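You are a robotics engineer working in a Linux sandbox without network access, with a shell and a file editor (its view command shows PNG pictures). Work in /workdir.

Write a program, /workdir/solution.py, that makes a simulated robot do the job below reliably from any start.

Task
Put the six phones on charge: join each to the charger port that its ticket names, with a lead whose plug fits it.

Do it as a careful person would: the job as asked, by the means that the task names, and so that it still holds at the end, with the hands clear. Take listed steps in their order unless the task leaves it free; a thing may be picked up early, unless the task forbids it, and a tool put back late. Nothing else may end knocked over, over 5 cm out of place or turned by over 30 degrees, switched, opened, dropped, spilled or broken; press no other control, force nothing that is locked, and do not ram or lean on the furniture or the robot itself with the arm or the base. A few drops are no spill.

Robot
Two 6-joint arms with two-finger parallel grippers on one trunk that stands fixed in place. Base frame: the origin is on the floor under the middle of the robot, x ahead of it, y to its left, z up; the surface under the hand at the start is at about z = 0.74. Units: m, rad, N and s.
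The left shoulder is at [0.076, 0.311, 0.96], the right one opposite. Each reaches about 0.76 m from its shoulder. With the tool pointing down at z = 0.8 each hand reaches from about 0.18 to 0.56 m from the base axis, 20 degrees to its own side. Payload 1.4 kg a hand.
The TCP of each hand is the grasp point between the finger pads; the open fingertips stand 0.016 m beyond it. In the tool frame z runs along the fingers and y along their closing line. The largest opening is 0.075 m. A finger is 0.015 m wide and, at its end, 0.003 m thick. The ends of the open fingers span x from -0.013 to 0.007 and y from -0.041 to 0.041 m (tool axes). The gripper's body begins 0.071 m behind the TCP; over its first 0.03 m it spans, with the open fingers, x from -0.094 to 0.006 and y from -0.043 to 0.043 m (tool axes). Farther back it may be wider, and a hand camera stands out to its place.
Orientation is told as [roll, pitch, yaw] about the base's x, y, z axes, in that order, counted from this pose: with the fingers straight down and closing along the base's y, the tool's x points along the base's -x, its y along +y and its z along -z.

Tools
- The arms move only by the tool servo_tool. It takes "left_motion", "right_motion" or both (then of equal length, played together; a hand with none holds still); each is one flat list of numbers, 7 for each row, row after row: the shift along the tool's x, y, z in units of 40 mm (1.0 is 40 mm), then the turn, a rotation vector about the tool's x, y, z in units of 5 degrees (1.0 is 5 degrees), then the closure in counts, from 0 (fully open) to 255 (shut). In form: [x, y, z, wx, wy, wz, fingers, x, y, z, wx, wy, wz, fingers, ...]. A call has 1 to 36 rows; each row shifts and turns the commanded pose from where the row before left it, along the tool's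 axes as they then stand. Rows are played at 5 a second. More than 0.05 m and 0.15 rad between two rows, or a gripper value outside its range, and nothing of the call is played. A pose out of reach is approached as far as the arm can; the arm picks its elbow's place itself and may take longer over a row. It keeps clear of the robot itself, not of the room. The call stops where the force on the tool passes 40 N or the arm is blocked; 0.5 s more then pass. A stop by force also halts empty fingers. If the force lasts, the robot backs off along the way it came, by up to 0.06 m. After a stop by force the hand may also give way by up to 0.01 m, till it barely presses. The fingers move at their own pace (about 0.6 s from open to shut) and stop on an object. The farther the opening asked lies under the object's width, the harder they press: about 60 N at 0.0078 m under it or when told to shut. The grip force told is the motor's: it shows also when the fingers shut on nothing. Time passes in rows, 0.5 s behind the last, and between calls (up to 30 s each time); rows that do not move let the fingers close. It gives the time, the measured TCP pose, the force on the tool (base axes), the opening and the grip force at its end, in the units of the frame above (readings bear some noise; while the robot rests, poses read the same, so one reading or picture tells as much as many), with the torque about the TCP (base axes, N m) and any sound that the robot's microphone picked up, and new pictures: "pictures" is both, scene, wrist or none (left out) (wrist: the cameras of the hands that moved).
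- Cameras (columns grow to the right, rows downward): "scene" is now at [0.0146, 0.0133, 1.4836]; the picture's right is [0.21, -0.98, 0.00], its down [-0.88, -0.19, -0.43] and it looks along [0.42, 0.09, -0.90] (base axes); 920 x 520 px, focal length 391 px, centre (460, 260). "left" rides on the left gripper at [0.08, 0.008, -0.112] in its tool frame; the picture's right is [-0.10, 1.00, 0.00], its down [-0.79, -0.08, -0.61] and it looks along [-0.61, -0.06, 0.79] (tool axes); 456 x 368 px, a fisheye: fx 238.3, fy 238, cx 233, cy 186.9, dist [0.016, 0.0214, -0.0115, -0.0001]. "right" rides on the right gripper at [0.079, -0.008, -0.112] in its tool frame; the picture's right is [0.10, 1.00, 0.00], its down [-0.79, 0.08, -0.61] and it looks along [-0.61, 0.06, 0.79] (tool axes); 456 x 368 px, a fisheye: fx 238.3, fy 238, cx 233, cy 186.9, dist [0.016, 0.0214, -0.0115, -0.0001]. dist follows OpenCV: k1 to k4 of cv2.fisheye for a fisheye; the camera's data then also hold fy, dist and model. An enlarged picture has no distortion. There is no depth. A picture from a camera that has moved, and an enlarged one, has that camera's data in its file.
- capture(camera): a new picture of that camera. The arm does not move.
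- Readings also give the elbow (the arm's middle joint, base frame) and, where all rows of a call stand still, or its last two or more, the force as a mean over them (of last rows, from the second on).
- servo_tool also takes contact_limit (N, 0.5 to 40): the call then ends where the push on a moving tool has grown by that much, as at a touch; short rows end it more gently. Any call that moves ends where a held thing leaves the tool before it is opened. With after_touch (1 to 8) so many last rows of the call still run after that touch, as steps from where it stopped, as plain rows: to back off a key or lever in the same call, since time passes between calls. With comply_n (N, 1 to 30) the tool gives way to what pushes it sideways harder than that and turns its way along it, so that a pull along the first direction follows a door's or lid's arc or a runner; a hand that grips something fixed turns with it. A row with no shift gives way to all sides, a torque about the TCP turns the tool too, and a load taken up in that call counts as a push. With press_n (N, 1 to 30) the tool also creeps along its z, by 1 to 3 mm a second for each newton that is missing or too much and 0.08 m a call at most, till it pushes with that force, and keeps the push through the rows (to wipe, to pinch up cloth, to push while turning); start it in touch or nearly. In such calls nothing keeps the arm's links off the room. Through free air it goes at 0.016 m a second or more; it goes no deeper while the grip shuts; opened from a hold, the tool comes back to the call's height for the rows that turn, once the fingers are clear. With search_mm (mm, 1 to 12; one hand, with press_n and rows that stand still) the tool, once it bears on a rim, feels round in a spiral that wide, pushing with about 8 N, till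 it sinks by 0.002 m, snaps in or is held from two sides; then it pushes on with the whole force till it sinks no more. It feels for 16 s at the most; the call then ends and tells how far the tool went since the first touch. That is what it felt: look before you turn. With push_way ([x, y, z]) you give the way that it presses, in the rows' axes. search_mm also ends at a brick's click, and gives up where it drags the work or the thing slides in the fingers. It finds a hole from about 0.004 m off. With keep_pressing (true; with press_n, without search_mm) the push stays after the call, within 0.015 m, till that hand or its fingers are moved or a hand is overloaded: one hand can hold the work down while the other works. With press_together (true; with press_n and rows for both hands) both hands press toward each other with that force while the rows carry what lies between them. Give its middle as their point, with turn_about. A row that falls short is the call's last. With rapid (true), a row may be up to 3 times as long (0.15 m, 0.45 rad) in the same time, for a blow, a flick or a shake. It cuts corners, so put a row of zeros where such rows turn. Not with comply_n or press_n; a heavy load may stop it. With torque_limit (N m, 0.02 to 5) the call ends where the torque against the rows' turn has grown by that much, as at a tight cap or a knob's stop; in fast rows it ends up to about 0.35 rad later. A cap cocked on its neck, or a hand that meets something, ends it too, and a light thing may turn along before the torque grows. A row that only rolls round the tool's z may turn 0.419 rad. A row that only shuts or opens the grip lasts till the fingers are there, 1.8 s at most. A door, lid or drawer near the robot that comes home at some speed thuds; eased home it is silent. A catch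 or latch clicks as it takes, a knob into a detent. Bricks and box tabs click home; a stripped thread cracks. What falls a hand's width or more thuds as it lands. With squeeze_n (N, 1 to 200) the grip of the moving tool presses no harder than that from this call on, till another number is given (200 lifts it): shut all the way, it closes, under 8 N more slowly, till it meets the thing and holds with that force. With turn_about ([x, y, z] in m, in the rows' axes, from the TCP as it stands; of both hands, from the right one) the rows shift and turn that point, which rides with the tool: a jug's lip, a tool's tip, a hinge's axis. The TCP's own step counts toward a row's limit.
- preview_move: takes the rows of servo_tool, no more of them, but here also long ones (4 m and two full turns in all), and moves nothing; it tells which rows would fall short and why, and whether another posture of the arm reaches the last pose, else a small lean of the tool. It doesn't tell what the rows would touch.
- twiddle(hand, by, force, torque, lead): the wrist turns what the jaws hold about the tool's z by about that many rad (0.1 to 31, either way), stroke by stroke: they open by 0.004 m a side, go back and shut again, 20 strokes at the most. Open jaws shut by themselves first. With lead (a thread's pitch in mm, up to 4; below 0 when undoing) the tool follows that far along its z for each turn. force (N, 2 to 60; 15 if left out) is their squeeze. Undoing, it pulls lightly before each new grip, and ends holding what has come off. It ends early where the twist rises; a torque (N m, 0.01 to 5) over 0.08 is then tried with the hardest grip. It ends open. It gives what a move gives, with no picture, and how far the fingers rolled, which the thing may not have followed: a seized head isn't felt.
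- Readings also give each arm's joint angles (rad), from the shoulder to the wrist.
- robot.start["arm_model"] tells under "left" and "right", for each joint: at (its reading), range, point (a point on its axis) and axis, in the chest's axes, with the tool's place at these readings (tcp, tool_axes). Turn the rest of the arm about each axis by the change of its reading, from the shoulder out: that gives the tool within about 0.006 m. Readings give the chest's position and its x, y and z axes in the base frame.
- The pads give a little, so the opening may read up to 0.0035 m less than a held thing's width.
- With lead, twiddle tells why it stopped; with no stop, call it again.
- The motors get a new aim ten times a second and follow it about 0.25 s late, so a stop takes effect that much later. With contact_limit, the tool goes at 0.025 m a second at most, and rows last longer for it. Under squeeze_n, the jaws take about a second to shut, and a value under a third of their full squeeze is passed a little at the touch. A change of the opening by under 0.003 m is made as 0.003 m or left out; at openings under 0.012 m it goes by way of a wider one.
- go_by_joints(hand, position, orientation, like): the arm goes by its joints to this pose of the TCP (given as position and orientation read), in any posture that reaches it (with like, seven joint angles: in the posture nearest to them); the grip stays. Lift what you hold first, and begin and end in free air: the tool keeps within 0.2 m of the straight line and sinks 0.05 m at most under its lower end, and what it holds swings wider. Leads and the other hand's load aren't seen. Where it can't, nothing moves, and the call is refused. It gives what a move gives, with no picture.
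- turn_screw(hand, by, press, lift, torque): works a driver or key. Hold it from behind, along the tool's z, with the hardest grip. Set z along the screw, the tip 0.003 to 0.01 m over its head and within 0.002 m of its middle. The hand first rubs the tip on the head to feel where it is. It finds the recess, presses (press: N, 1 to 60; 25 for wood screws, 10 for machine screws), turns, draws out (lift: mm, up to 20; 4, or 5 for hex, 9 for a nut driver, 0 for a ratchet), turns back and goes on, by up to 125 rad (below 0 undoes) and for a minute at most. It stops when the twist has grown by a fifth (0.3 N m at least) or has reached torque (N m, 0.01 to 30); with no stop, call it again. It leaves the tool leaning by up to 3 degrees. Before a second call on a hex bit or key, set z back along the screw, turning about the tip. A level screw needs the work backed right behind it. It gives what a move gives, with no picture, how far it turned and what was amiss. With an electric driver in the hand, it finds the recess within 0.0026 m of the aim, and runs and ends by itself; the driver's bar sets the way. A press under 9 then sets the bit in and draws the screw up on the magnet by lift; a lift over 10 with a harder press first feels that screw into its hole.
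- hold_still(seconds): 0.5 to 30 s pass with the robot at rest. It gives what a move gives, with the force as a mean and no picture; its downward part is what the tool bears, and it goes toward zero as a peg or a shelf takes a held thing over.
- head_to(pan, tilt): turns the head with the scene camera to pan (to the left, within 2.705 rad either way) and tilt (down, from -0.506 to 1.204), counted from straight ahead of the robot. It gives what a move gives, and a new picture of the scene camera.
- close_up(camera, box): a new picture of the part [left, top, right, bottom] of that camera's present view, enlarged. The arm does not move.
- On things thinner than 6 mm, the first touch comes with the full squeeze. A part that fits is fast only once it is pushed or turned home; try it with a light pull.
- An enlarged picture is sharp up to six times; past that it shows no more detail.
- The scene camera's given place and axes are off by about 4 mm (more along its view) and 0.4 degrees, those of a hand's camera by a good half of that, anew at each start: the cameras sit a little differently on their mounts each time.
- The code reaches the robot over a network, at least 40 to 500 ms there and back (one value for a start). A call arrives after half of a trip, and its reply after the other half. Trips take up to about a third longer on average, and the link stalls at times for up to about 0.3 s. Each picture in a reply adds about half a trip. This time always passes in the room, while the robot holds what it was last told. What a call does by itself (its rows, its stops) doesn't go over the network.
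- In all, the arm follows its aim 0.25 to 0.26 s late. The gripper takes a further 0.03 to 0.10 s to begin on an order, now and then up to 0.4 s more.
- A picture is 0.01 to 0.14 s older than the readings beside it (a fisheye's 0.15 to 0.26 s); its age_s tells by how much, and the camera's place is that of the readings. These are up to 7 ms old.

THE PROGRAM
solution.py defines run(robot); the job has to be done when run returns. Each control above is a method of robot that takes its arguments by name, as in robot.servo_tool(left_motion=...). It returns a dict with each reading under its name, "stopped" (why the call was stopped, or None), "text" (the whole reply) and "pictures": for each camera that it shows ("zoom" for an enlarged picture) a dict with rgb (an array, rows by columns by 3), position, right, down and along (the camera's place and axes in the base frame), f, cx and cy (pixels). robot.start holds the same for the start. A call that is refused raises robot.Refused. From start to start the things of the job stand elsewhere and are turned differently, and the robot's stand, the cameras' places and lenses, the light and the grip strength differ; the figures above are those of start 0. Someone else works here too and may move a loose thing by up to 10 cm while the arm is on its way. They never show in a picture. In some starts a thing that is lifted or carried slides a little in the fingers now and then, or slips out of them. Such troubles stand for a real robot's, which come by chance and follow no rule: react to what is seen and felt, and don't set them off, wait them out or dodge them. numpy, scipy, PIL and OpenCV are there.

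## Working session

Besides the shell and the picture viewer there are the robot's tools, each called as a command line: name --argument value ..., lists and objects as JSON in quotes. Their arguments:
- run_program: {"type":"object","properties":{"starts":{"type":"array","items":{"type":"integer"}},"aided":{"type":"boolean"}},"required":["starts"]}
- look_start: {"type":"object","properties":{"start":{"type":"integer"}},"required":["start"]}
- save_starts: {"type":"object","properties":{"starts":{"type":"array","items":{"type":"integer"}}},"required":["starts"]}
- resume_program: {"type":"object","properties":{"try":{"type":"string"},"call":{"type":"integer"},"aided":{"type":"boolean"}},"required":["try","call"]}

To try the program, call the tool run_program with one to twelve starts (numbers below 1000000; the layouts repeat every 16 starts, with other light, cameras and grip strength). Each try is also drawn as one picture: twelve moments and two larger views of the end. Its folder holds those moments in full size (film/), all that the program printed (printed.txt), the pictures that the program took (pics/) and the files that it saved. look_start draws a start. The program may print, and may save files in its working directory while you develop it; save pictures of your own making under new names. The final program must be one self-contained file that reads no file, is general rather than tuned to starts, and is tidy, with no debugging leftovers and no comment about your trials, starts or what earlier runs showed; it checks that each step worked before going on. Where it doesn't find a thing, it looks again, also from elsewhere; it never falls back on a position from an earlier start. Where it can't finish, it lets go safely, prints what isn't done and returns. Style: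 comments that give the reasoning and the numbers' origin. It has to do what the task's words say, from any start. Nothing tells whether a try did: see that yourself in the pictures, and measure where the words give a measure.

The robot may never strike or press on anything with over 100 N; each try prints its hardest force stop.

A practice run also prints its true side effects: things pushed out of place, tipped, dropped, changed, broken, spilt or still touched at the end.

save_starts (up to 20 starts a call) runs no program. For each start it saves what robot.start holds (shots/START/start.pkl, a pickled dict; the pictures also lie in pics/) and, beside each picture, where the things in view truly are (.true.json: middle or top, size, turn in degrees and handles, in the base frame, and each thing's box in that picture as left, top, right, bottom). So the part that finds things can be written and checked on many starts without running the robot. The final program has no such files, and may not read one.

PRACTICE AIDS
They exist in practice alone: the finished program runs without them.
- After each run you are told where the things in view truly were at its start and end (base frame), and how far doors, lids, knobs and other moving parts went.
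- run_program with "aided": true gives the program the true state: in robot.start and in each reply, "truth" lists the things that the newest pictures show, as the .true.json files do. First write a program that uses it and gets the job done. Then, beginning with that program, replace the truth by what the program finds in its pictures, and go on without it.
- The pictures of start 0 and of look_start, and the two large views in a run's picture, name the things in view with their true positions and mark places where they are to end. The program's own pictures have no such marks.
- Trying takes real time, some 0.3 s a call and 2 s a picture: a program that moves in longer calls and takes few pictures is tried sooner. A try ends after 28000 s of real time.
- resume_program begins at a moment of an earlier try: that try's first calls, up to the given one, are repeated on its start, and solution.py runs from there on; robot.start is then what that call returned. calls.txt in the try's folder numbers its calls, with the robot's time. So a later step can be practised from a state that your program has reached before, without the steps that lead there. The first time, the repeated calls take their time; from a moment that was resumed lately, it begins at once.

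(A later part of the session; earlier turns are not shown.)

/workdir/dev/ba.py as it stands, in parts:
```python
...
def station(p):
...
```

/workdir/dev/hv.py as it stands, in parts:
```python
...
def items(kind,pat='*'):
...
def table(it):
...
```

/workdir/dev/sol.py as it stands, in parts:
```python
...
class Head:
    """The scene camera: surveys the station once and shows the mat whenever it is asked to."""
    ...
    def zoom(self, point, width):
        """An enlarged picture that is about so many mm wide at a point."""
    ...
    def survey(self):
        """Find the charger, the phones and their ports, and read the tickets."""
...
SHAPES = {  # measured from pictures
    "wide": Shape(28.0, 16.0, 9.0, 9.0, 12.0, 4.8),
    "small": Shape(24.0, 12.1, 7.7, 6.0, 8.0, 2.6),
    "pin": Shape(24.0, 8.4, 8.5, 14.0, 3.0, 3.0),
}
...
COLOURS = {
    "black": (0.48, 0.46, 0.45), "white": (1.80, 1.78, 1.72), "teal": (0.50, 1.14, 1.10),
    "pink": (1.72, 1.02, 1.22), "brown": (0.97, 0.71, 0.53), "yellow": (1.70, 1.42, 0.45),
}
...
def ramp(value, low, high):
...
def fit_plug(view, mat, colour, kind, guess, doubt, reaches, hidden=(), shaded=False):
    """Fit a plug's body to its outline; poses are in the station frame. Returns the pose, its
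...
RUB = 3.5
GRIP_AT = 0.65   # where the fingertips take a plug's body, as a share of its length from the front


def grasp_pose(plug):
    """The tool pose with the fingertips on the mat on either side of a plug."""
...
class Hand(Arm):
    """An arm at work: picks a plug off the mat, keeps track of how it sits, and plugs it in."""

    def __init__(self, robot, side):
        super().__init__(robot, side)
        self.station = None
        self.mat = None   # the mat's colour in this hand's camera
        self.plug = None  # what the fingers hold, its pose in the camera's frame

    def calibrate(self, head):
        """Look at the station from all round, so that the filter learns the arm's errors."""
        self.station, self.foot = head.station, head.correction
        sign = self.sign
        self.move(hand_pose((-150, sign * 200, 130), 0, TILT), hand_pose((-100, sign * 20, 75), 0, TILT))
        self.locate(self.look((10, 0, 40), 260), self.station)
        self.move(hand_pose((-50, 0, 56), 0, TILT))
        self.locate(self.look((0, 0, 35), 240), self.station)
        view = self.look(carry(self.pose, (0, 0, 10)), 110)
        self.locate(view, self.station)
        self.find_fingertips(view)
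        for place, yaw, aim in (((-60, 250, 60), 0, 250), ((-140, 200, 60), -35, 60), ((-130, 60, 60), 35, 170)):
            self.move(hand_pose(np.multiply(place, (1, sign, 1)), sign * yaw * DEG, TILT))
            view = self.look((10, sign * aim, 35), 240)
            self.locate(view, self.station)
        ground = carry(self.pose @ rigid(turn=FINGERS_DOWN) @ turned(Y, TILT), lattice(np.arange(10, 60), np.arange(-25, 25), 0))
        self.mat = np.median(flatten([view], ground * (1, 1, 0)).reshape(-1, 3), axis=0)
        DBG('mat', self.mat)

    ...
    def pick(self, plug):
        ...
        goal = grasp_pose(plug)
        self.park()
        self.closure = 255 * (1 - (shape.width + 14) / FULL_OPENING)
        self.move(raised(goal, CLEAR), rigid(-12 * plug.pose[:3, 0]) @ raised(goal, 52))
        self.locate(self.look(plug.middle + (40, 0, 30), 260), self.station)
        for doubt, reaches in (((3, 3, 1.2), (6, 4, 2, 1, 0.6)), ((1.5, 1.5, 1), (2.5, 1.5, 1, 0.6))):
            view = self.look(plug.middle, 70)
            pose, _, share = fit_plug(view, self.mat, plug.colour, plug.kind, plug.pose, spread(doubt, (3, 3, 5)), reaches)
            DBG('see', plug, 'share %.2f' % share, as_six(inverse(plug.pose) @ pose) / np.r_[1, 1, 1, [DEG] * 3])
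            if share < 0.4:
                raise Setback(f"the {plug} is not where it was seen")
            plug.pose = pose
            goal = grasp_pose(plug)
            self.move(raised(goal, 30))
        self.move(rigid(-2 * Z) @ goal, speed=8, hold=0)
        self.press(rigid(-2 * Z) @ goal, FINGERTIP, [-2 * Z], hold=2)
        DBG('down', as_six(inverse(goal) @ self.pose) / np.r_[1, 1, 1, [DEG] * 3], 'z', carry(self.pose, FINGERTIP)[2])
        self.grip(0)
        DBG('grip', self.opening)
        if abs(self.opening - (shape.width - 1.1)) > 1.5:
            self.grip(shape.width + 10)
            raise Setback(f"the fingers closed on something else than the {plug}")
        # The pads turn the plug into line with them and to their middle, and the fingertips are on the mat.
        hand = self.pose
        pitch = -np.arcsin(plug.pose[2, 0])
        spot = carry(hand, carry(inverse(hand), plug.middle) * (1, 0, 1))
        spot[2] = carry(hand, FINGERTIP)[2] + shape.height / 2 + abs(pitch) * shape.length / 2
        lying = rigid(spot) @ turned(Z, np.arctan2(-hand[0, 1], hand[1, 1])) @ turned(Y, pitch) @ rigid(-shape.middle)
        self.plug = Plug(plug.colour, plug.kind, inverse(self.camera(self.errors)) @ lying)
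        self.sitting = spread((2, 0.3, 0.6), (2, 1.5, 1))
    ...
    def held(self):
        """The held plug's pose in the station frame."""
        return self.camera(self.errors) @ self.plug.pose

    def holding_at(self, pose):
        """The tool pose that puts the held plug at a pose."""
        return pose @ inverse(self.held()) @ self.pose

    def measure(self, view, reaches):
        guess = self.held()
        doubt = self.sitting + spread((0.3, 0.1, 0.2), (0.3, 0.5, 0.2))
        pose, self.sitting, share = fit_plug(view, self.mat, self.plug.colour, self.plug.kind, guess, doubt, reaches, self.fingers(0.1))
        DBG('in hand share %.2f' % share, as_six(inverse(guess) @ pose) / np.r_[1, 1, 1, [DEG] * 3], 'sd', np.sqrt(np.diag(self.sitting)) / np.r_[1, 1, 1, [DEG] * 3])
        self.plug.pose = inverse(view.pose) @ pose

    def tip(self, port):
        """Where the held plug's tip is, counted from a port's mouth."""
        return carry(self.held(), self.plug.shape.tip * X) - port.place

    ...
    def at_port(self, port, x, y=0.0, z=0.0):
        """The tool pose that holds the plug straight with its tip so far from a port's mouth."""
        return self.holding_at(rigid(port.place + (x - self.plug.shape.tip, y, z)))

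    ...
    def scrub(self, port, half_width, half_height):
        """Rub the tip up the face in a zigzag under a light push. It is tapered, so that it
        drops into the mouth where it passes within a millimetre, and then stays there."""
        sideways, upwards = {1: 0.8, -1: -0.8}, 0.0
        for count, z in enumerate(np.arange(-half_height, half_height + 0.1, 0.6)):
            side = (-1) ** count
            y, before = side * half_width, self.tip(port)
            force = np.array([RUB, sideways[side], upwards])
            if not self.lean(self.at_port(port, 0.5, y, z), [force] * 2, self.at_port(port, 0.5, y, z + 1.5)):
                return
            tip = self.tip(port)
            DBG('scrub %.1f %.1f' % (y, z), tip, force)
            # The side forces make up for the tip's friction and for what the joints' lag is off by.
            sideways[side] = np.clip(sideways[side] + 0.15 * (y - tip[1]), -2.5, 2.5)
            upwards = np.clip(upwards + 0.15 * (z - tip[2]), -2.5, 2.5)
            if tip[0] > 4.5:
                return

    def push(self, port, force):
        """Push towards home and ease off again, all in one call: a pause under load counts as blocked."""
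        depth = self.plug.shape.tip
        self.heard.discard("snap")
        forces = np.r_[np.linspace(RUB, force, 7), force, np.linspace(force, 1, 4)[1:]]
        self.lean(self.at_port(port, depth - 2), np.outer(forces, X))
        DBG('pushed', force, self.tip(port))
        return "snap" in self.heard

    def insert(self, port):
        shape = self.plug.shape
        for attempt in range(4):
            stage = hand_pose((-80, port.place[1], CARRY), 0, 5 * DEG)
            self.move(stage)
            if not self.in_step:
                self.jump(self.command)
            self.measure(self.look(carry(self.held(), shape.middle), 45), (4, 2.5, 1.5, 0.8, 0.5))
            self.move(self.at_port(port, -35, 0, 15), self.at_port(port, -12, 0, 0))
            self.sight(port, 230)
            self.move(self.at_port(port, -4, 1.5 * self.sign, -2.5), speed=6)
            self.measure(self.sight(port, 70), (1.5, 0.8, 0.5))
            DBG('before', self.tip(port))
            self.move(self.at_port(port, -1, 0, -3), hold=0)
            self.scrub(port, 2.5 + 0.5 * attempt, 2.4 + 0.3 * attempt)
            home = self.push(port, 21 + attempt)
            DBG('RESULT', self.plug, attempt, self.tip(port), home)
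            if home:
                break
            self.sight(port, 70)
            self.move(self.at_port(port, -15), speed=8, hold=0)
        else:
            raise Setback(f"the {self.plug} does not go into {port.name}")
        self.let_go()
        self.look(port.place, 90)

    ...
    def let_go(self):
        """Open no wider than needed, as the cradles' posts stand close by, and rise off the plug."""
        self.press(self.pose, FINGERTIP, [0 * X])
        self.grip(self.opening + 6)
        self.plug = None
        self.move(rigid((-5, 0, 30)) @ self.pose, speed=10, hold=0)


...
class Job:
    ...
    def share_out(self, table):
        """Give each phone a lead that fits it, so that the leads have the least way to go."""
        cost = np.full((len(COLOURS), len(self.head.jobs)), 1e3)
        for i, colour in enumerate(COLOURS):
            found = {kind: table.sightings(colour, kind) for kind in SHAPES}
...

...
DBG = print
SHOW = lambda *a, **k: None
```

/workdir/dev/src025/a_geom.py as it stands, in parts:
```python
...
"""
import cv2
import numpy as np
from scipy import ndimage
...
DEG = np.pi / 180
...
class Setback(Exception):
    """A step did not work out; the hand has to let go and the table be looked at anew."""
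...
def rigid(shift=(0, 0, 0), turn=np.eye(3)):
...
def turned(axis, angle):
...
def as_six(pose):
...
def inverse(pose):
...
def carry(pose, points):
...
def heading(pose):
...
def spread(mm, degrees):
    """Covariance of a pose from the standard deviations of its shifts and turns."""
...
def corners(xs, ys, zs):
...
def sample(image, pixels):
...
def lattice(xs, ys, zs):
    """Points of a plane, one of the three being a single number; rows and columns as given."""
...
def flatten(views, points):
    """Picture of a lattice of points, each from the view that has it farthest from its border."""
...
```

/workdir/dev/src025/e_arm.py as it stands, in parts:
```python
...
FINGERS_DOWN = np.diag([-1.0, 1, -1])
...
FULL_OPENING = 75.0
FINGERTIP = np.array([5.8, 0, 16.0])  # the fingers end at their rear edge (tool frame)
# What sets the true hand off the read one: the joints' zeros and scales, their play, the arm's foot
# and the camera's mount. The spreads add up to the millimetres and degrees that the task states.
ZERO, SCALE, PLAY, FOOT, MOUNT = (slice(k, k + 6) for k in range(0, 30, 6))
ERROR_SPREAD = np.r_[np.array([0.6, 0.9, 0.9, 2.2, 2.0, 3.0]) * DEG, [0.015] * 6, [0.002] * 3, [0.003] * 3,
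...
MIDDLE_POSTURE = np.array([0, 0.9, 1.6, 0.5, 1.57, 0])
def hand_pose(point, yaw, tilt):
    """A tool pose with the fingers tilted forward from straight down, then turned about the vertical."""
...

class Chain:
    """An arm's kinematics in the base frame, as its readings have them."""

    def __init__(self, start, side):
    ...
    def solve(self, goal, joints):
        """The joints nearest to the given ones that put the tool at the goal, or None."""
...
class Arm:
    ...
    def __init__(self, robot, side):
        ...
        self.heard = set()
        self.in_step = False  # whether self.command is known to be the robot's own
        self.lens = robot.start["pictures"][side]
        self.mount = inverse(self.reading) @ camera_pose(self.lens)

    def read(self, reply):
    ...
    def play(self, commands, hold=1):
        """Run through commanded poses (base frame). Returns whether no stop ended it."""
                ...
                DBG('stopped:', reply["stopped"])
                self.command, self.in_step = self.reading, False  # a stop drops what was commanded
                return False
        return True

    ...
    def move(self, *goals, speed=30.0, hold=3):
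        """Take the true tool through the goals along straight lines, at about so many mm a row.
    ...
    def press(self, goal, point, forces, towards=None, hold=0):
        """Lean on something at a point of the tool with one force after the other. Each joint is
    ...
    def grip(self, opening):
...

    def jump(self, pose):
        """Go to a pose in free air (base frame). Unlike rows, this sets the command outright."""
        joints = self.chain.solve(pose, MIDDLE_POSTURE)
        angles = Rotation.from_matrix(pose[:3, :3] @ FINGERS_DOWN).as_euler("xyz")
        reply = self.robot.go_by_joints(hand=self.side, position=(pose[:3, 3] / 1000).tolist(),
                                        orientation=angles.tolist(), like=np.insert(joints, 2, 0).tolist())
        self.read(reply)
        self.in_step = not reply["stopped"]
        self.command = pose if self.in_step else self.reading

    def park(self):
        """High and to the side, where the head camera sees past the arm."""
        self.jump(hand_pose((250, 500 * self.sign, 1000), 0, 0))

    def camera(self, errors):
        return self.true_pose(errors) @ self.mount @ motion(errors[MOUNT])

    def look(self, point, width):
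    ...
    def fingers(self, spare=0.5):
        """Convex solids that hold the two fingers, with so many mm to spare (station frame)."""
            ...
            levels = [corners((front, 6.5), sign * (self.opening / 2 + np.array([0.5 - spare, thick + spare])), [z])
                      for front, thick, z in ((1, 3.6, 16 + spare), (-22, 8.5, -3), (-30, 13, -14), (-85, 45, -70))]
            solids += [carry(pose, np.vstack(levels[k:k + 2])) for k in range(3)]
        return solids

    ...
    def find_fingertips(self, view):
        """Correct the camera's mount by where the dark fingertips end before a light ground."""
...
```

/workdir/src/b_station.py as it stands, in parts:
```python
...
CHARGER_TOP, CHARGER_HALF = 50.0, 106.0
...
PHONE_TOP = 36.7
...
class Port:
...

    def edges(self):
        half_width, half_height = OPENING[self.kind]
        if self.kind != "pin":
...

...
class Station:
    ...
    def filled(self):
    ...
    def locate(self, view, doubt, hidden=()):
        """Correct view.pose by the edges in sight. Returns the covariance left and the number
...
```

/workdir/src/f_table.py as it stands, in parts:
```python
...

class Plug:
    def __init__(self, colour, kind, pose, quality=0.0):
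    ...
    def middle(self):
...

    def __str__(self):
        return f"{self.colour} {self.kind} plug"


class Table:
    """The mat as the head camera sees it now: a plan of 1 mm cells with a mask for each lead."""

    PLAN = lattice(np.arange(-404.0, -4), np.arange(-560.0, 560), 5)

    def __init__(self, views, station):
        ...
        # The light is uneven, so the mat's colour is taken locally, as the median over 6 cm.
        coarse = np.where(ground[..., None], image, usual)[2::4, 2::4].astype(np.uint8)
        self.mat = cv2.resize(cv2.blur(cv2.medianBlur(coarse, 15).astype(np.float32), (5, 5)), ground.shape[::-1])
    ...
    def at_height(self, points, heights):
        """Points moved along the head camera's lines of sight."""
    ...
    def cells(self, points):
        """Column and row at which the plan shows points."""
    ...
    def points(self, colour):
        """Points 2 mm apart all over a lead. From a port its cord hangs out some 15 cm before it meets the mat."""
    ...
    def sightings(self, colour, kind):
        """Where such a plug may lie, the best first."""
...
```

```bash
cd /workdir && python3 - <<'EOF'
import re
p='src/e_arm.py'; s=open(p).read()
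s=s.replace('''FINGERTIP = np.array([5.8, 0, 16.0])  # the fingers end at their rear edge (tool frame)
''','''FINGERTIP = np.array([5.8, 0, 16.0])  # the fingers end at their rear edge (tool frame)
# A finger is a wedge with a flat back at x = 6.5: its front edge and its thickness at four levels of z.
FINGER = np.array([(1, 3.6, 16), (-22, 8.5, -3), (-30, 13, -14), (-85, 45, -70)])
''')
s=s.replace('''class Chain:''','''def clearance(tool, opening, points):
    """How far points stay outside the two fingers and the gap between them."""
    x, y, z = carry(inverse(tool), points).T
    front, thick = (np.interp(-z, -FINGER[:, 2], FINGER[:, k]) for k in (0, 1))
    return np.max([front - x, x - 6.5, np.abs(y) - opening / 2 - thick, z - 16], axis=0).min(initial=np.inf)


class Chain:''')
s=s.replace('''                      for front, thick, z in ((1, 3.6, 16 + spare), (-22, 8.5, -3), (-30, 13, -14), (-85, 45, -70))]
''','''                      for front, thick, z in FINGER + np.outer((1, 0, 0, 0), Z * spare)]
''')
s=s.replace('''        self.in_step = False  # whether self.command is known to be the robot's own
''','')
s=s.replace('''                self.command, self.in_step = self.reading, False  # a stop drops what was commanded
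''','''                self.command = self.reading  # a stop drops what was commanded
''')
a=s.index('    def jump(self, pose):'); b=s.index('    def park(self):')
s=s[:a]+'''    def jump(self, pose):
        """Go to a pose in free air (base frame). Unlike rows, this sets the command outright."""
        angles = Rotation.from_matrix(pose[:3, :3] @ FINGERS_DOWN).as_euler("xyz")
        joints = self.chain.solve(pose, MIDDLE_POSTURE)
        joints = self.joints if joints is None else joints
        try:
            reply = self.robot.go_by_joints(hand=self.side, position=(pose[:3, 3] / 1000).tolist(),
                                            orientation=angles.tolist(), like=np.insert(joints, 2, 0).tolist())
        except self.robot.Refused as refusal:
            DBG('NOTE refused', refusal)
            self.play([pose], hold=2)
            return
        self.read(reply)
        if reply["stopped"] or reply.get("heard"): DBG('stopped:', reply["stopped"], reply.get("heard"))
        self.command = self.reading if reply["stopped"] else pose

'''+s[b:]
open(p,'w').write(s)

p='src/b_station.py'; s=open(p).read()
s=s.replace('''    def edges(self):
        plates =''','''    def obstacles(self):
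        """Points on what the fingers can run into: the top edge of the charger, that of the cradles,
        whose posts stand out by 8 mm, and the plugs that are in."""
        ys = np.arange(-450.0, 450, 3)
        edge = np.where(np.abs(ys[:, None]) < CHARGER_HALF, (0, 0, CHARGER_TOP), (-8, 0, PHONE_TOP)) + np.outer(ys, Y)
        plug = corners(np.arange(-36, 0, 4), (-0.5, 0, 0.5), (-4, 4))
        return np.vstack([edge] + [port.place + plug * (1, SHAPES[port.kind].width, 1) for port in self.filled()])

    def edges(self):
        plates =''')
open(p,'w').write(s)

p='src/f_table.py'; s=open(p).read()
s=s.replace('''        coarse = np.where(ground[..., None], image, usual)[2::4, 2::4].astype(np.uint8)''','''        coarse = np.where((ground * plain)[..., None], image, usual)[2::4, 2::4].astype(np.uint8)''')
s=s.replace('''    def __str__(self):
        return f"{self.colour} {self.kind} plug"
''','''    def __str__(self):
        return f"{self.colour} {self.kind} plug"

    def footing(self):
        """The place on the mat where the fingertips are to close on it, with its heading."""
        spot = carry(self.pose, -GRIP_AT * self.shape.length * X)
        return rigid(spot * (1, 1, 0)) @ turned(Z, heading(self.pose))
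''')
s=s.replace('''class Plug:''','''GRIP_AT = 0.65  # where the fingertips take a plug's body, as a share of its length from the front


class Plug:''')
s+='''
    def cord_behind(self, plug):
        """Places 4 mm apart along the cord behind a plug, each heading for the plug. The cord is
        followed through stretches where other leads cover it."""
        support = np.maximum(self.masks[plug.colour], 0.4 * np.max(list(self.masks.values()), axis=0))
        place, places = plug.footing() @ rigid(X * (GRIP_AT - 1) * plug.shape.length), []
        ahead = np.outer(-np.arange(2, 15), X) + 2 * Z
        for _ in range(30):
            ways = [place @ turned(Z, angle) for angle in np.array([0, -6, 6, -12, 12, -20, 20, -28, 28]) * DEG]
            scores = sample(support, self.cells(np.array([carry(way, ahead) for way in ways]))).mean(1)
            if scores.max() < 0.3:
                break
            place = ways[np.argmax(scores - 0.01 * np.arange(len(ways)))] @ rigid(-4 * X)
            places.append(place)
        return places

    def clutter(self, plug, cord):
        """Points of all leads, as if lying on the mat, but for those of a plug and the cord behind it."""
        own = self.cords[plug.colour]
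        beyond = np.abs(carry(inverse(plug.pose), self.at_height(own, np.full(len(own), 5))) - plug.shape.middle)
        apart = (beyond[:, 0] > plug.shape.length / 2 + 8) | (beyond[:, 1] > plug.shape.width / 2 + 5)
        for place in cord:
            apart &= np.linalg.norm((own - place[:3, 3])[:, :2], axis=1) > 6.5
        others = [points for colour, points in self.cords.items() if colour != plug.colour]
        return np.vstack([own[apart]] + others) * (1, 1, 0) + 3 * Z

    def clear_spots(self, colour, y):
        """Places on the mat for a plug, those first that are free of other leads and near to y."""
        taken = np.max([mask for other, mask in self.masks.items() if other != colour], axis=0) > 0.5
        room = cv2.distanceTransform((~taken).astype(np.uint8), cv2.DIST_L2, 5)
        spots = lattice(np.arange(-200, -99, 10), y + np.arange(-90, 91, 10), 0).reshape(-1, 3)
        worth = np.minimum(sample(room, self.cells(spots)[None])[0], 30) - 0.1 * np.linalg.norm(spots - (-120, y, 0), axis=1)
        return spots[np.argsort(-worth)]
'''
open(p,'w').write(s)
EOF
cat > src/g_hand.py <<'EOF'


# ---------------------------------------------------------------- handling a plug

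TILT = 30 * DEG  # forward, so that the hand reaches the ports and its fingers clear the charger's top
CLEAR = 110.0    # height of the TCP on its way across the table
CARRY = 70.0     # and with a plug, so as to lift little of the lead
SPARE = 14.0     # the fingers come down open by this much more than what they are to take
CORD = 4.0       # a cord's thickness
RUB = 3.5        # N, the push under which the tip is rubbed over a port
HOME = 21.0      # N, the push that seats every kind of plug; from about 26 N the arm counts as blocked
FROM_GRASP = spread((4, 0.3, 3), (3, 5, 1.5))  # the pads fix a plug sideways, but hardly along them or in pitch


def grasp_pose(footing):
    """The tool pose with the fingertips on either side of a place, in line with its heading."""
    return hand_pose(footing[:3, 3], heading(footing), TILT) @ rigid(-FINGERTIP)


def raised(pose, height):
    return rigid(Z * (height - pose[2, 3])) @ pose


class Hand(Arm):
    """An arm at work: picks a plug off the mat, keeps track of how it sits, and plugs it in."""

    def __init__(self, robot, side):
        super().__init__(robot, side)
        self.station = None
        self.mat = None      # the mat's colour in this hand's camera
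        self.plug = None     # what the fingers hold, its pose in the camera's frame
        self.sitting = None  # the covariance of that pose

    def calibrate(self, head):
        """Look at the station from all round, so that the filter learns the arm's errors."""
        self.station, self.foot = head.station, head.correction
        mirror = np.array([1, self.sign, 1])
        self.move(hand_pose(mirror * (-150, 200, 130), 0, TILT), hold=0)
        for place in ((-100, 20, 75), (-125, 50, 90), (-90, 0, 100), (-140, 20, 70)):
            self.move(hand_pose(mirror * place, 0, TILT))
            if self.locate(self.look((10, 0, 40), 260), self.station):
                break
        else:
            raise Setback(f"the {self.side} hand's camera does not find the charger")
        for place in ((-50, 0, 56), (-44, 17, 54), (-52, 34, 60)):
            self.move(hand_pose(mirror * place, 0, TILT))
            self.locate(self.look((0, 0, 35), 240), self.station)
            view = self.look(carry(self.pose, (0, 0, 10)), 110)
            self.locate(view, self.station)
            if self.find_fingertips(view):
                break
        for place, yaw, aim in (((-60, 250, 60), 0, 250), ((-140, 200, 60), -35, 60), ((-130, 60, 60), 35, 170)):
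            self.move(hand_pose(mirror * place, self.sign * yaw * DEG, TILT))
            view = self.look(mirror * (10, aim, 35), 240)
            self.locate(view, self.station)
        under = carry(self.pose @ rigid(turn=FINGERS_DOWN) @ turned(Y, TILT), lattice(np.arange(10, 60), np.arange(-25, 25), 0))
        self.mat = np.median(flatten([view], under * (1, 1, 0)).reshape(-1, 3), axis=0)
        DBG('mat', self.mat)

    def can_grasp(self, footing):
        return all(self.reaches(raised(grasp_pose(footing), height)) for height in (15, CARRY))

    def can_serve(self, port):
        return self.reaches(grasp_pose(rigid(port.place + (-18, 0, -4))))

    def hover(self, goal, opening, height):
        """Come from the side to a height above a pose, and take the bearings there."""
        self.park()
        self.closure = 255 * (1 - opening / FULL_OPENING)
        self.move(raised(goal, CLEAR), raised(goal, height))
        ahead = carry(goal, FINGERTIP) * (1, 1, 0) + (50, 0, 30)
        self.locate(self.look(ahead, 260), self.station)

    def find(self, plug, error):
        """Correct a plug's pose, which may be off by some mm, with the hand's camera."""
        view = self.look(plug.middle, 70)
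        pose, _, share = fit_plug(view, self.mat, plug.colour, plug.kind, plug.pose, spread((error, error, 1.2), (3, 3, 5)),
                                  (2 * error, 1.3 * error, 0.7 * error, 1, 0.6), self.fingers())
        DBG('see', plug, 'share %.2f' % share, as_six(inverse(plug.pose) @ pose) / np.r_[1, 1, 1, [DEG] * 3])
        if share < 0.35:
            raise Setback(f"the {plug} is not where it was seen")
        plug.pose = pose

    def land(self, goal):
        """Set the fingertips down on the mat, which is the surest way to get their height right."""
        self.move(rigid(-2 * Z) @ goal, speed=8, hold=0)
        self.press(rigid(-2 * Z) @ goal, FINGERTIP, [-2 * Z], hold=2)
        DBG('down', as_six(inverse(goal) @ self.pose) / np.r_[1, 1, 1, [DEG] * 3], 'z', carry(self.pose, FINGERTIP)[2])

    def pick(self, plug, landing, slide):
        """Take a plug off the mat. To get past other cords the fingers may land so far ahead of their
        place and plough to it, and then slide the plug back by so much before they lift it."""
        def landing_pose():
            return grasp_pose(plug.footing() @ rigid(landing * X))

        self.hover(landing_pose(), plug.shape.width + SPARE, 52)
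        self.find(plug, 3)
        self.move(raised(landing_pose(), 30))
        self.find(plug, 1.5)
        self.move(raised(landing_pose(), 30))
        if landing:
            self.move(landing_pose(), grasp_pose(plug.footing()), speed=8)
            self.find(plug, 3)
        self.land(grasp_pose(plug.footing()))
        self.close_on(plug)
        self.lift(slide)

    def unplug(self, plug):
        """Take a plug that hangs in its port out again."""
        def goal():
            return grasp_pose(rigid(Z * (plug.middle[2] - plug.shape.height / 2)) @ plug.footing())

        self.hover(goal(), plug.shape.width + 9, CARRY)  # the neighbours leave no more room
        self.find(plug, 2)
        self.move(rigid(12 * Z) @ goal())
        self.find(plug, 1)
        self.move(rigid(12 * Z) @ goal(), goal(), speed=5)
        self.close_on(plug)
        self.move(rigid(-(plug.shape.tip + 20) * plug.pose[:3, 0]) @ self.pose, speed=8, hold=0)

    def close_on(self, plug):
        shape = plug.shape
        self.grip(0)
        DBG('grip', self.opening)
        if abs(self.opening - (shape.width - 1.1)) > 1.5:  # the pads give by about a millimetre
            raise Setback(f"the fingers closed on something else than the {plug}")
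        # The pads turn the plug into line with them and to their middle, and the fingertips are level with its underside.
        hand = self.pose
        pitch = -np.arcsin(plug.pose[2, 0])
        spot = carry(hand, carry(inverse(hand), plug.middle) * (1, 0, 1))
        spot[2] = carry(hand, FINGERTIP)[2] + shape.height / 2 + abs(pitch) * shape.length / 2
        lying = rigid(spot) @ turned(Z, np.arctan2(-hand[0, 1], hand[1, 1])) @ turned(Y, pitch) @ rigid(-shape.middle)
        self.plug = Plug(plug.colour, plug.kind, inverse(self.camera(self.errors)) @ lying)
        self.measure(self.look(plug.middle, 45), afresh=True)

    def lift(self, slide):
        pose = self.pose
        if slide:
            pose = rigid(3 * Z - slide * np.cross(pose[:3, 1], Z)) @ pose
            self.move(pose, speed=12, hold=0)
        self.move(raised(pose, CARRY), speed=20, hold=0)

    def tow(self, footing, spot):
        """Take a cord at a place, draw its plug out backwards, and lay it down at a spot."""
        goal = grasp_pose(footing)
        self.hover(goal, CORD + SPARE, 52)
        self.move(raised(goal, 30))
        self.land(goal)
        self.grip(0)
        DBG('NOTE tow grip', self.opening)
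        if self.opening < 1:
            raise Setback("the fingers missed the cord")
        self.lift(50)
        goal = grasp_pose(rigid(spot + 2 * Z))
        self.move(raised(goal, CARRY), goal, speed=20)
        self.let_go()

    def held(self):
        """The held plug's pose in the station frame."""
        return self.camera(self.errors) @ self.plug.pose

    def holding_at(self, pose):
        """The tool pose that puts the held plug at a pose."""
        return pose @ inverse(self.held()) @ self.pose

    def measure(self, view, afresh):
        """Find how the plug sits in the fingers; afresh wherever it may have slid since the last look."""
        plug, guess = self.plug, self.held()
        doubt, reaches = (FROM_GRASP, (4, 2.5, 1.5, 0.8, 0.5, 0.5)) if afresh else (self.sitting, (1.5, 0.8, 0.5))
        pose, self.sitting, share = fit_plug(view, self.mat, plug.colour, plug.kind, guess, doubt, reaches,
                                             self.fingers(0.1), shaded=True)
        DBG('in hand share %.2f' % share, as_six(inverse(guess) @ pose) / np.r_[1, 1, 1, [DEG] * 3], 'sd', np.sqrt(np.diag(self.sitting)) / np.r_[1, 1, 1, [DEG] * 3])
        self.sitting = self.sitting + spread((0.3, 0.1, 0.2), (0.3, 0.5, 0.2))
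        plug.pose, plug.quality = inverse(view.pose) @ pose, share

    def tip(self, port):
        """Where the held plug's tip is, counted from a port's mouth."""
        return carry(self.held(), self.plug.shape.tip * X) - port.place

    def sight(self, port, width):
        shape = self.plug.shape
        view = self.look(port.place if width > 100 else carry(self.held(), (-5, 0, 3)), width)
        body = corners((-shape.length - 15, 1), (-shape.width / 2 - 1, shape.width / 2 + 1), (-shape.height / 2 - 0.3, shape.height / 2 + 0.3))
        self.locate(view, self.station, [carry(self.held(), solid) for solid in (body, shape.metal)], least=7)
        return view

    def at_port(self, port, x, y=0.0, z=0.0):
        """The tool pose that holds the plug straight with its tip so far from a port's mouth."""
        return self.holding_at(rigid(port.place + (x - self.plug.shape.tip, y, z)))

    def lean(self, goal, forces, towards=None):
        point = carry(inverse(self.pose) @ self.held(), self.plug.shape.tip * X)
        return self.press(goal, point, forces, towards)

    def scrub(self, port, half_width, top):
        """Rub the tip up the face in a zigzag under a light push, till it is read at a height. It is
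        tapered, so that it drops into the mouth where it passes within a millimetre, and then stays there."""
        forward, sideways, upwards, high = RUB, {1: 0.8, -1: -0.8}, 0.0, 0
        for count, z in enumerate(np.arange(-2.6, top + 3, 0.6)):
            side = (-1) ** count
            y, force = side * half_width, np.array([forward, sideways[side], upwards])
            if not self.lean(self.at_port(port, 0.5, y, z), [force] * 2, self.at_port(port, 0.5, y, z + 1.5)):
                return
            tip = self.tip(port)
            DBG('scrub %.1f %.1f' % (y, z), tip, force)
            # The forces make up for the tip's friction and for what the joints' lag is off by.
            sideways[side] = np.clip(sideways[side] + 0.15 * (y - tip[1]), -2.5, 2.5)
            upwards = np.clip(upwards + 0.15 * (z - tip[2]), -2.5, 2.5)
            forward = min(forward + 0.8 * (tip[0] < -1), 2 * RUB)
            high += tip[2] > top and z > top - 1
            if tip[0] > 4.5 or high == 2:
                return

    def push(self, port, force):
        """Push towards home and ease off again, all in one call: a pause under load counts as blocked."""
        forces = np.r_[np.linspace(RUB, force, 7), force, np.linspace(force, 1, 4)[1:]]
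        self.lean(self.at_port(port, self.plug.shape.tip - 2), np.outer(forces, X))
        DBG('pushed', force, self.tip(port))

    def present(self, port):
        """Hold the plug against the mat, short of its port, and check that it sits well enough to go in."""
        shape = self.plug.shape
        y = self.sign * max(self.sign * port.place[1], -30)  # the far ports are at the end of the arm's reach
        self.move(hand_pose((-105, y, CARRY), 0, 15 * DEG))
        self.jump(self.command)
        if self.opening < shape.width - 3:
            raise Setback(f"the {self.plug} has slipped out of the fingers")
        self.measure(self.look(carry(self.held(), shape.middle), 45), afresh=True)
        home = self.at_port(port, shape.tip)
        face = lattice(0, np.arange(-20, 21) + port.place[1], CHARGER_TOP if port in self.station.charger else PHONE_TOP)
        DBG('room', clearance(home, self.opening, face), 'tilt', np.arcsin(home[0, 2]) / DEG, 'roll', np.arcsin(home[2, 1]) / DEG)
        if (self.plug.quality < 0.3 or abs(np.arcsin(home[0, 2]) - TILT) > 15 * DEG or not self.reaches(home)
                or clearance(home, self.opening, face) < 0):
            raise Setback(f"the {self.plug} sits badly in the fingers")

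    def insert(self, port):
        """Plug in what the fingers hold. The port's catch snaps as it takes, which is the proof."""
        for attempt, top in enumerate(np.array([0, 1.3, -0.5, 2.5]) + {"wide": 0.5, "small": 0.7, "pin": 1.5}[port.kind]):
            self.present(port)
            self.move(self.at_port(port, -35, 0, 15), self.at_port(port, -12, 0, 0))
            self.sight(port, 230)
            self.move(self.at_port(port, -4, 1.5 * self.sign, -2.5), speed=6)
            self.measure(self.sight(port, 70), afresh=False)
            DBG('before', self.tip(port))
            self.move(self.at_port(port, -1, 0, -3), hold=0)
            self.heard.clear()
            self.scrub(port, 2.5 + 0.4 * attempt, top)
            self.push(port, HOME + attempt)
            DBG('RESULT', self.plug, attempt, self.tip(port), "snap" in self.heard)
            if "snap" in self.heard:
                port.colour = self.plug.colour
                self.let_go()
                return
            self.move(self.at_port(port, -15), speed=8, hold=0)
        raise Setback(f"the {self.plug} does not go into {port.name}")

    def put_down(self, spots):
        """Lay the held plug on the mat, at the first of some spots that is within reach."""
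        shape = self.plug.shape
        if self.held()[2, 3] > 15:
            goals = (self.holding_at(rigid(spot + Z * (shape.height / 2 + 1) - shape.middle)) for spot in spots)
            goal = next((goal for goal in goals if self.reaches(goal) and self.reaches(raised(goal, CARRY))), None)
            if goal is not None:
                back = rigid(-25 * X * (self.held()[0, 3] > -25)) @ self.pose  # it may stick in a port
                self.move(back, raised(back, CARRY), raised(goal, CARRY), goal, speed=20)
        self.let_go()

    def let_go(self):
        """Open no wider than needed, as the cradles' posts stand close by, and rise off the plug."""
        self.plug = None
        self.press(self.pose, FINGERTIP, [0 * X])
        self.grip(self.opening + 6)
        self.move(rigid((-5, 0, 30)) @ self.pose, speed=10, hold=0)

    def withdraw(self):
        """Get clear with empty fingers, from wherever the hand is."""
        self.plug = None
        if self.closure == 255:
            self.grip(self.opening + 6)
        self.play([rigid(Z * max(0, CLEAR - self.pose[2, 3]) - 10 * X) @ self.command], hold=0)
        self.park()
EOF
cat > src/h_job.py <<'EOF'


# ---------------------------------------------------------------- the job

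NEAR_SPOTS = [(-125, 215, 0), (-125, -215, 0)]  # two enlarged pictures show the mat before the station,
FAR_SPOTS = [(-310, 200, 0), (-310, -200, 0)]   # and two more the rest of it
PLAIN_SIGHT = 1.15  # no stretch of cord looks more like a plug than this
TRIES = 7           # for each port


def line_through(*points):
    """Points all along a polyline."""
    return np.vstack([np.linspace(start, end, 20) for start, end in zip(points, points[1:])])


def overlap(line, plug):
    """How much a cord along a line will cover a plug (0 to 1)."""
    return np.exp(-(np.linalg.norm(line - plug.middle[:2], axis=1).min() / 28) ** 2)


class Job:
    def __init__(self, robot):
        self.head = Head(robot)
        self.hands = [Hand(robot, side) for side in ("left", "right")]
        self.table = None
        self.leads = {}         # colour: the two ports that it is to join
        self.tries = Counter()  # by port
        self.letdowns = []      # sightings at which no plug could be taken

    def look(self, spots):
        self.table = Table([self.head.zoom(spot, 460) for spot in spots], self.head.station)
        SHOW('image', 'plan', flatten(self.table.views, lattice(np.arange(-330.0, 60), np.arange(-460.0, 460), 5))[::-1, ::-1])

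    def share_out(self):
        """Give each phone a lead that fits it, so that the leads have the least way to go."""
        self.look(NEAR_SPOTS + FAR_SPOTS)
        cost = np.zeros((len(COLOURS), len(self.head.jobs)))
        for i, colour in enumerate(COLOURS):
            found = {kind: self.table.sightings(colour, kind) for kind in SHAPES}
            DBG(colour, {kind: [round(float(plug.quality), 2) for plug in found[kind]] for kind in found})
            for j, (phone, port) in enumerate(self.head.jobs):
                for wide, plug in product(found["wide"][:1], found[phone.kind]):
                    if np.linalg.norm(plug.middle - wide.middle) > 15:
                        way = (plug.middle[1] - phone.place[1]) ** 2 + (wide.middle[1] - port.place[1]) ** 2
                        cost[i, j] = min(cost[i, j], way / 3000 ** 2 - plug.quality)
        leads, jobs = linear_sum_assignment(cost)
        self.leads = {list(COLOURS)[i]: self.head.jobs[j] for i, j in zip(leads, jobs)}
        DBG({colour: job[0].name for colour, job in self.leads.items()})
        return cost[leads, jobs].max() < -0.8

    def worked_loose(self):
        """A port whose plug has been pulled askew, with that plug. Those that have lost theirs count as empty again."""
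        for port in self.head.station.filled():
            plug = self.table.at_port(port, port.colour)
            DBG('at', port.name, plug, '%.2f x %.1f a %.1f' % (plug.quality, plug.pose[0, 3], heading(plug.pose) / DEG))
            if not self.table.hangs_from(port):
                DBG('NOTE lost', port.name, plug)
                port.colour = None
            elif plug.quality > 0.6 and (plug.pose[0, 3] < -1.3 or abs(heading(plug.pose)) > 3 * DEG) and self.tries[port] < TRIES:
                DBG('NOTE askew', port.name, plug)
                return port, plug
        return None

    def loose_plugs(self):
        """For each empty port the best sighting of its plug."""
        def trust(plug):
            return plug.quality - 0.1 * sum(np.linalg.norm(plug.middle - place) < 12 for place in self.letdowns)

        plugs = {}
        for colour, ports in self.leads.items():
            taken = []
            for port in sorted(ports, key=lambda port: port.kind != "wide"):  # a wide plug passes for any other
                if not port.colour:
                    seen = [plug for plug in self.table.sightings(colour, port.kind)
                            if all(np.linalg.norm(plug.middle - other.middle) > 15 for other in taken)]
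                    if seen:
                        plugs[port] = max(seen, key=trust)
                        taken.append(plugs[port])
        return plugs

    def next_port(self, plugs):
        """A lead is finished before the next is begun, and in the order in which the finished ones
        cover the fewest plugs. Plugs near the station count most, as there is least room to get at them."""
        def harm(first, later):
            one, other = (port.place[1] for port in self.leads[first])
            laid = line_through((0, one), (-50, one), (-190, (one + other) / 2), (-50, other), (0, other))
            return sum((overlap(laid, plug) + overlap(laid - (40, 0), plug)) * (1 + 2 * ramp(plug.middle[0], -110, -50))
                       for plug in plugs.values() if plug.colour == later)

        def first_end_cost(port):
            plug, y = plugs[port], port.place[1]
            laid = line_through((0, y), (-50, y), carry(plug.pose, -220 * X)[:2])
            partners = [other for other in plugs.values() if other.colour == plug.colour and other is not plug]
            return sum(overlap(laid, other) for other in partners) - plug.middle[0] / 150 + self.tries[port]

        turn = min(self.tries[port] // 3 for port in plugs)  # after three tries the others get their turn
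        ports = [port for port in plugs if self.tries[port] // 3 == turn]
        begun = [port for port in ports if any(end.colour for end in self.leads[plugs[port].colour])]
        colours = sorted({plugs[port].colour for port in begun or ports})
        harms = {pair: harm(*pair) for pair in permutations(colours, 2)}
        order = min(permutations(colours), key=lambda order: sum(harms[pair] for pair in combinations(order, 2)))
        return min((port for port in ports if plugs[port].colour == order[0]), key=first_end_cost)

    def approach(self, plug, clutter):
        """Where the fingers can land clear of everything, how far they then have to slide the plug back
        to shed the cords that lie across its nose, and the room that they have."""
        opening, solids = plug.shape.width + SPARE, self.head.station.obstacles()
        options = []
        for landing in range(-42, 43, 3):
            tool = grasp_pose(plug.footing() @ rigid(landing * X))
            firm = min(clearance(pose, opening - 4, solids) for pose in (tool, grasp_pose(plug.footing())))
            room = min(clearance(tool, opening, clutter), 7) if firm > 1 else firm - 10
            options.append((room - abs(landing) / 15, landing, room))
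        _, landing, room = max(options)
        nose = GRIP_AT * plug.shape.length + plug.shape.tip + 8
        x, y, _ = carry(inverse(plug.footing()), clutter).T
        across = x[(x > landing) & (x < nose) & (np.abs(y) < plug.shape.width / 2 + 3)]
        return landing, nose - across.min(initial=nose), room

    def tow(self, plug, port, cord, clutter):
        """Drag a plug that can't be taken where it lies towards its port, by the nearest free stretch of its cord."""
        solids, options = self.head.station.obstacles(), []
        for (count, footing), hand in product(enumerate(cord[4:]), self.hands):
            for way in (footing, footing @ turned(Z, np.pi)):
                if hand.can_grasp(way) and clearance(grasp_pose(way), CORD + SPARE, solids) > 4:
                    room = min(clearance(grasp_pose(way), CORD + SPARE, clutter), 7)
                    options.append((room - count / 3 + hand.can_serve(port), hand, way))
                    break
        if not options:
            raise Setback(f"neither the {plug} nor its cord can be reached")
        _, hand, footing = max(options, key=lambda option: option[0])
        trail = X * np.linalg.norm(plug.middle - footing[:3, 3])
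        y = np.clip(port.place[1], plug.middle[1] - 90, plug.middle[1] + 90)
        spots = (spot - trail for spot in self.table.clear_spots(plug.colour, y))
        DBG('NOTE tow', plug, hand.side, footing[:3, 3].round())
        self.busy = hand
        hand.tow(footing, next((spot for spot in spots if hand.can_grasp(rigid(spot))), footing[:3, 3] - 50 * X))

    def connect(self, plug, port):
        cord = self.table.cord_behind(plug)
        clutter = self.table.clutter(plug, cord)
        landing, slide, room = self.approach(plug, clutter)
        places = [plug.footing() @ rigid(X * shift) for shift in (landing, 0, -slide)]
        hands = [hand for hand in self.hands if hand.can_serve(port) and all(map(hand.can_grasp, places))]
        DBG('MOVE', plug, plug.middle.round()[:2], round(heading(plug.pose) / DEG), port.name, [hand.side for hand in hands], 'q%.2f' % plug.quality, 'land %d slide %.0f room %.0f' % (landing, slide, room))
        # A plug that is hemmed in is towed; as it may spring back, each other try is made all the same.
        hemmed_in = room < 1 and self.tries[port] % 2 == 1
        if not hands or room < -13 or hemmed_in or self.tries[port] in (4, 6):
            return self.tow(plug, port, cord, clutter)
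        self.busy = max(hands, key=lambda hand: hand.sign * (plug.middle[1] + port.place[1]))
        try:
            self.busy.pick(plug, landing, slide)
        except Setback:
            self.letdowns.append(plug.middle)
            raise
        self.busy.insert(port)

    def reseat(self, plug, port):
        self.busy = max(self.hands, key=lambda hand: (hand.can_serve(port), hand.sign * port.place[1]))
        DBG('MOVE', plug, 'reseat', port.name, [self.busy.side])
        self.busy.unplug(plug)
        port.colour = None
        self.busy.insert(port)

    def attempt(self, step, plug, port):
        """Run one step, and leave the hand empty and parked whatever comes of it."""
        self.tries[port] += 1
        self.busy = None
        try:
            step(plug, port)
        except Setback as setback:
            DBG('SETBACK', setback)
            if self.busy and self.busy.plug:
                with suppress(Setback):
                    self.busy.put_down(self.table.clear_spots(plug.colour, port.place[1]))
        if self.busy:
            self.busy.withdraw()

    def prepare(self):
        for hand in self.hands:
            hand.park()
        if not any(self.head.survey() and self.share_out() for _ in range(3)):
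            raise Setback("the charger, six phones and their leads were not all found")
        for hand in self.hands:
            try:
                hand.calibrate(self.head)
            finally:
                hand.withdraw()

    def work(self):
        while True:
            self.look(NEAR_SPOTS)
            loose = self.worked_loose()
            if loose:
                self.attempt(self.reseat, loose[1], loose[0])
                continue
            wanted = [port for ports in self.leads.values() for port in ports if not port.colour and self.tries[port] < TRIES]
            plugs = self.loose_plugs()
            if any(port not in plugs or plugs[port].quality < PLAIN_SIGHT for port in wanted):
                self.look(NEAR_SPOTS + FAR_SPOTS)
                plugs = self.loose_plugs()
            plugs = {port: plugs[port] for port in wanted if port in plugs}
            if not plugs:
                return
            port = self.next_port(plugs)
            self.attempt(self.connect, plugs[port], port)


def run(robot):
    job = Job(robot)
    try:
        job.prepare()
        job.work()
    except Setback as setback:
        print("Not done:", setback)
    for phone, port in job.head.jobs:
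        if not (phone.colour and port.colour):
            print(f"Not done: {phone.name} is not joined to {port.name}.")
    DBG('DONE', len(job.head.station.filled()))
EOF
python3 - <<'EOF'
p='/workdir/src/a_geom.py'; s=open(p).read()
s=s.replace('''import cv2
''','''from collections import Counter
from contextlib import suppress
from itertools import combinations, permutations, product

import cv2
''',1)
open(p,'w').write(s)
p='/workdir/src/f_table.py'; s=open(p).read()
s=s.replace('''    def cord_behind(self, plug):''','''    def hangs_from(self, port):
        """Whether the lead that was plugged into a port still comes out of it, in whatever direction."""
        away = np.linalg.norm((self.cords[port.colour] - port.place)[:, :2], axis=1)
        aside = np.abs(self.cords[port.colour][:, 1] - port.place[1])
        rear = SHAPES[port.kind].length + 6
        DBG('hangs', np.sum((away > rear) & (away < rear + 16) & (aside < 14)))
        return np.sum((away > rear) & (away < rear + 16) & (aside < 14)) > 4

    def cord_behind(self, plug):''')
open(p,'w').write(s)
EOF
python3 dev/build.py
```

```text
(no output)
```

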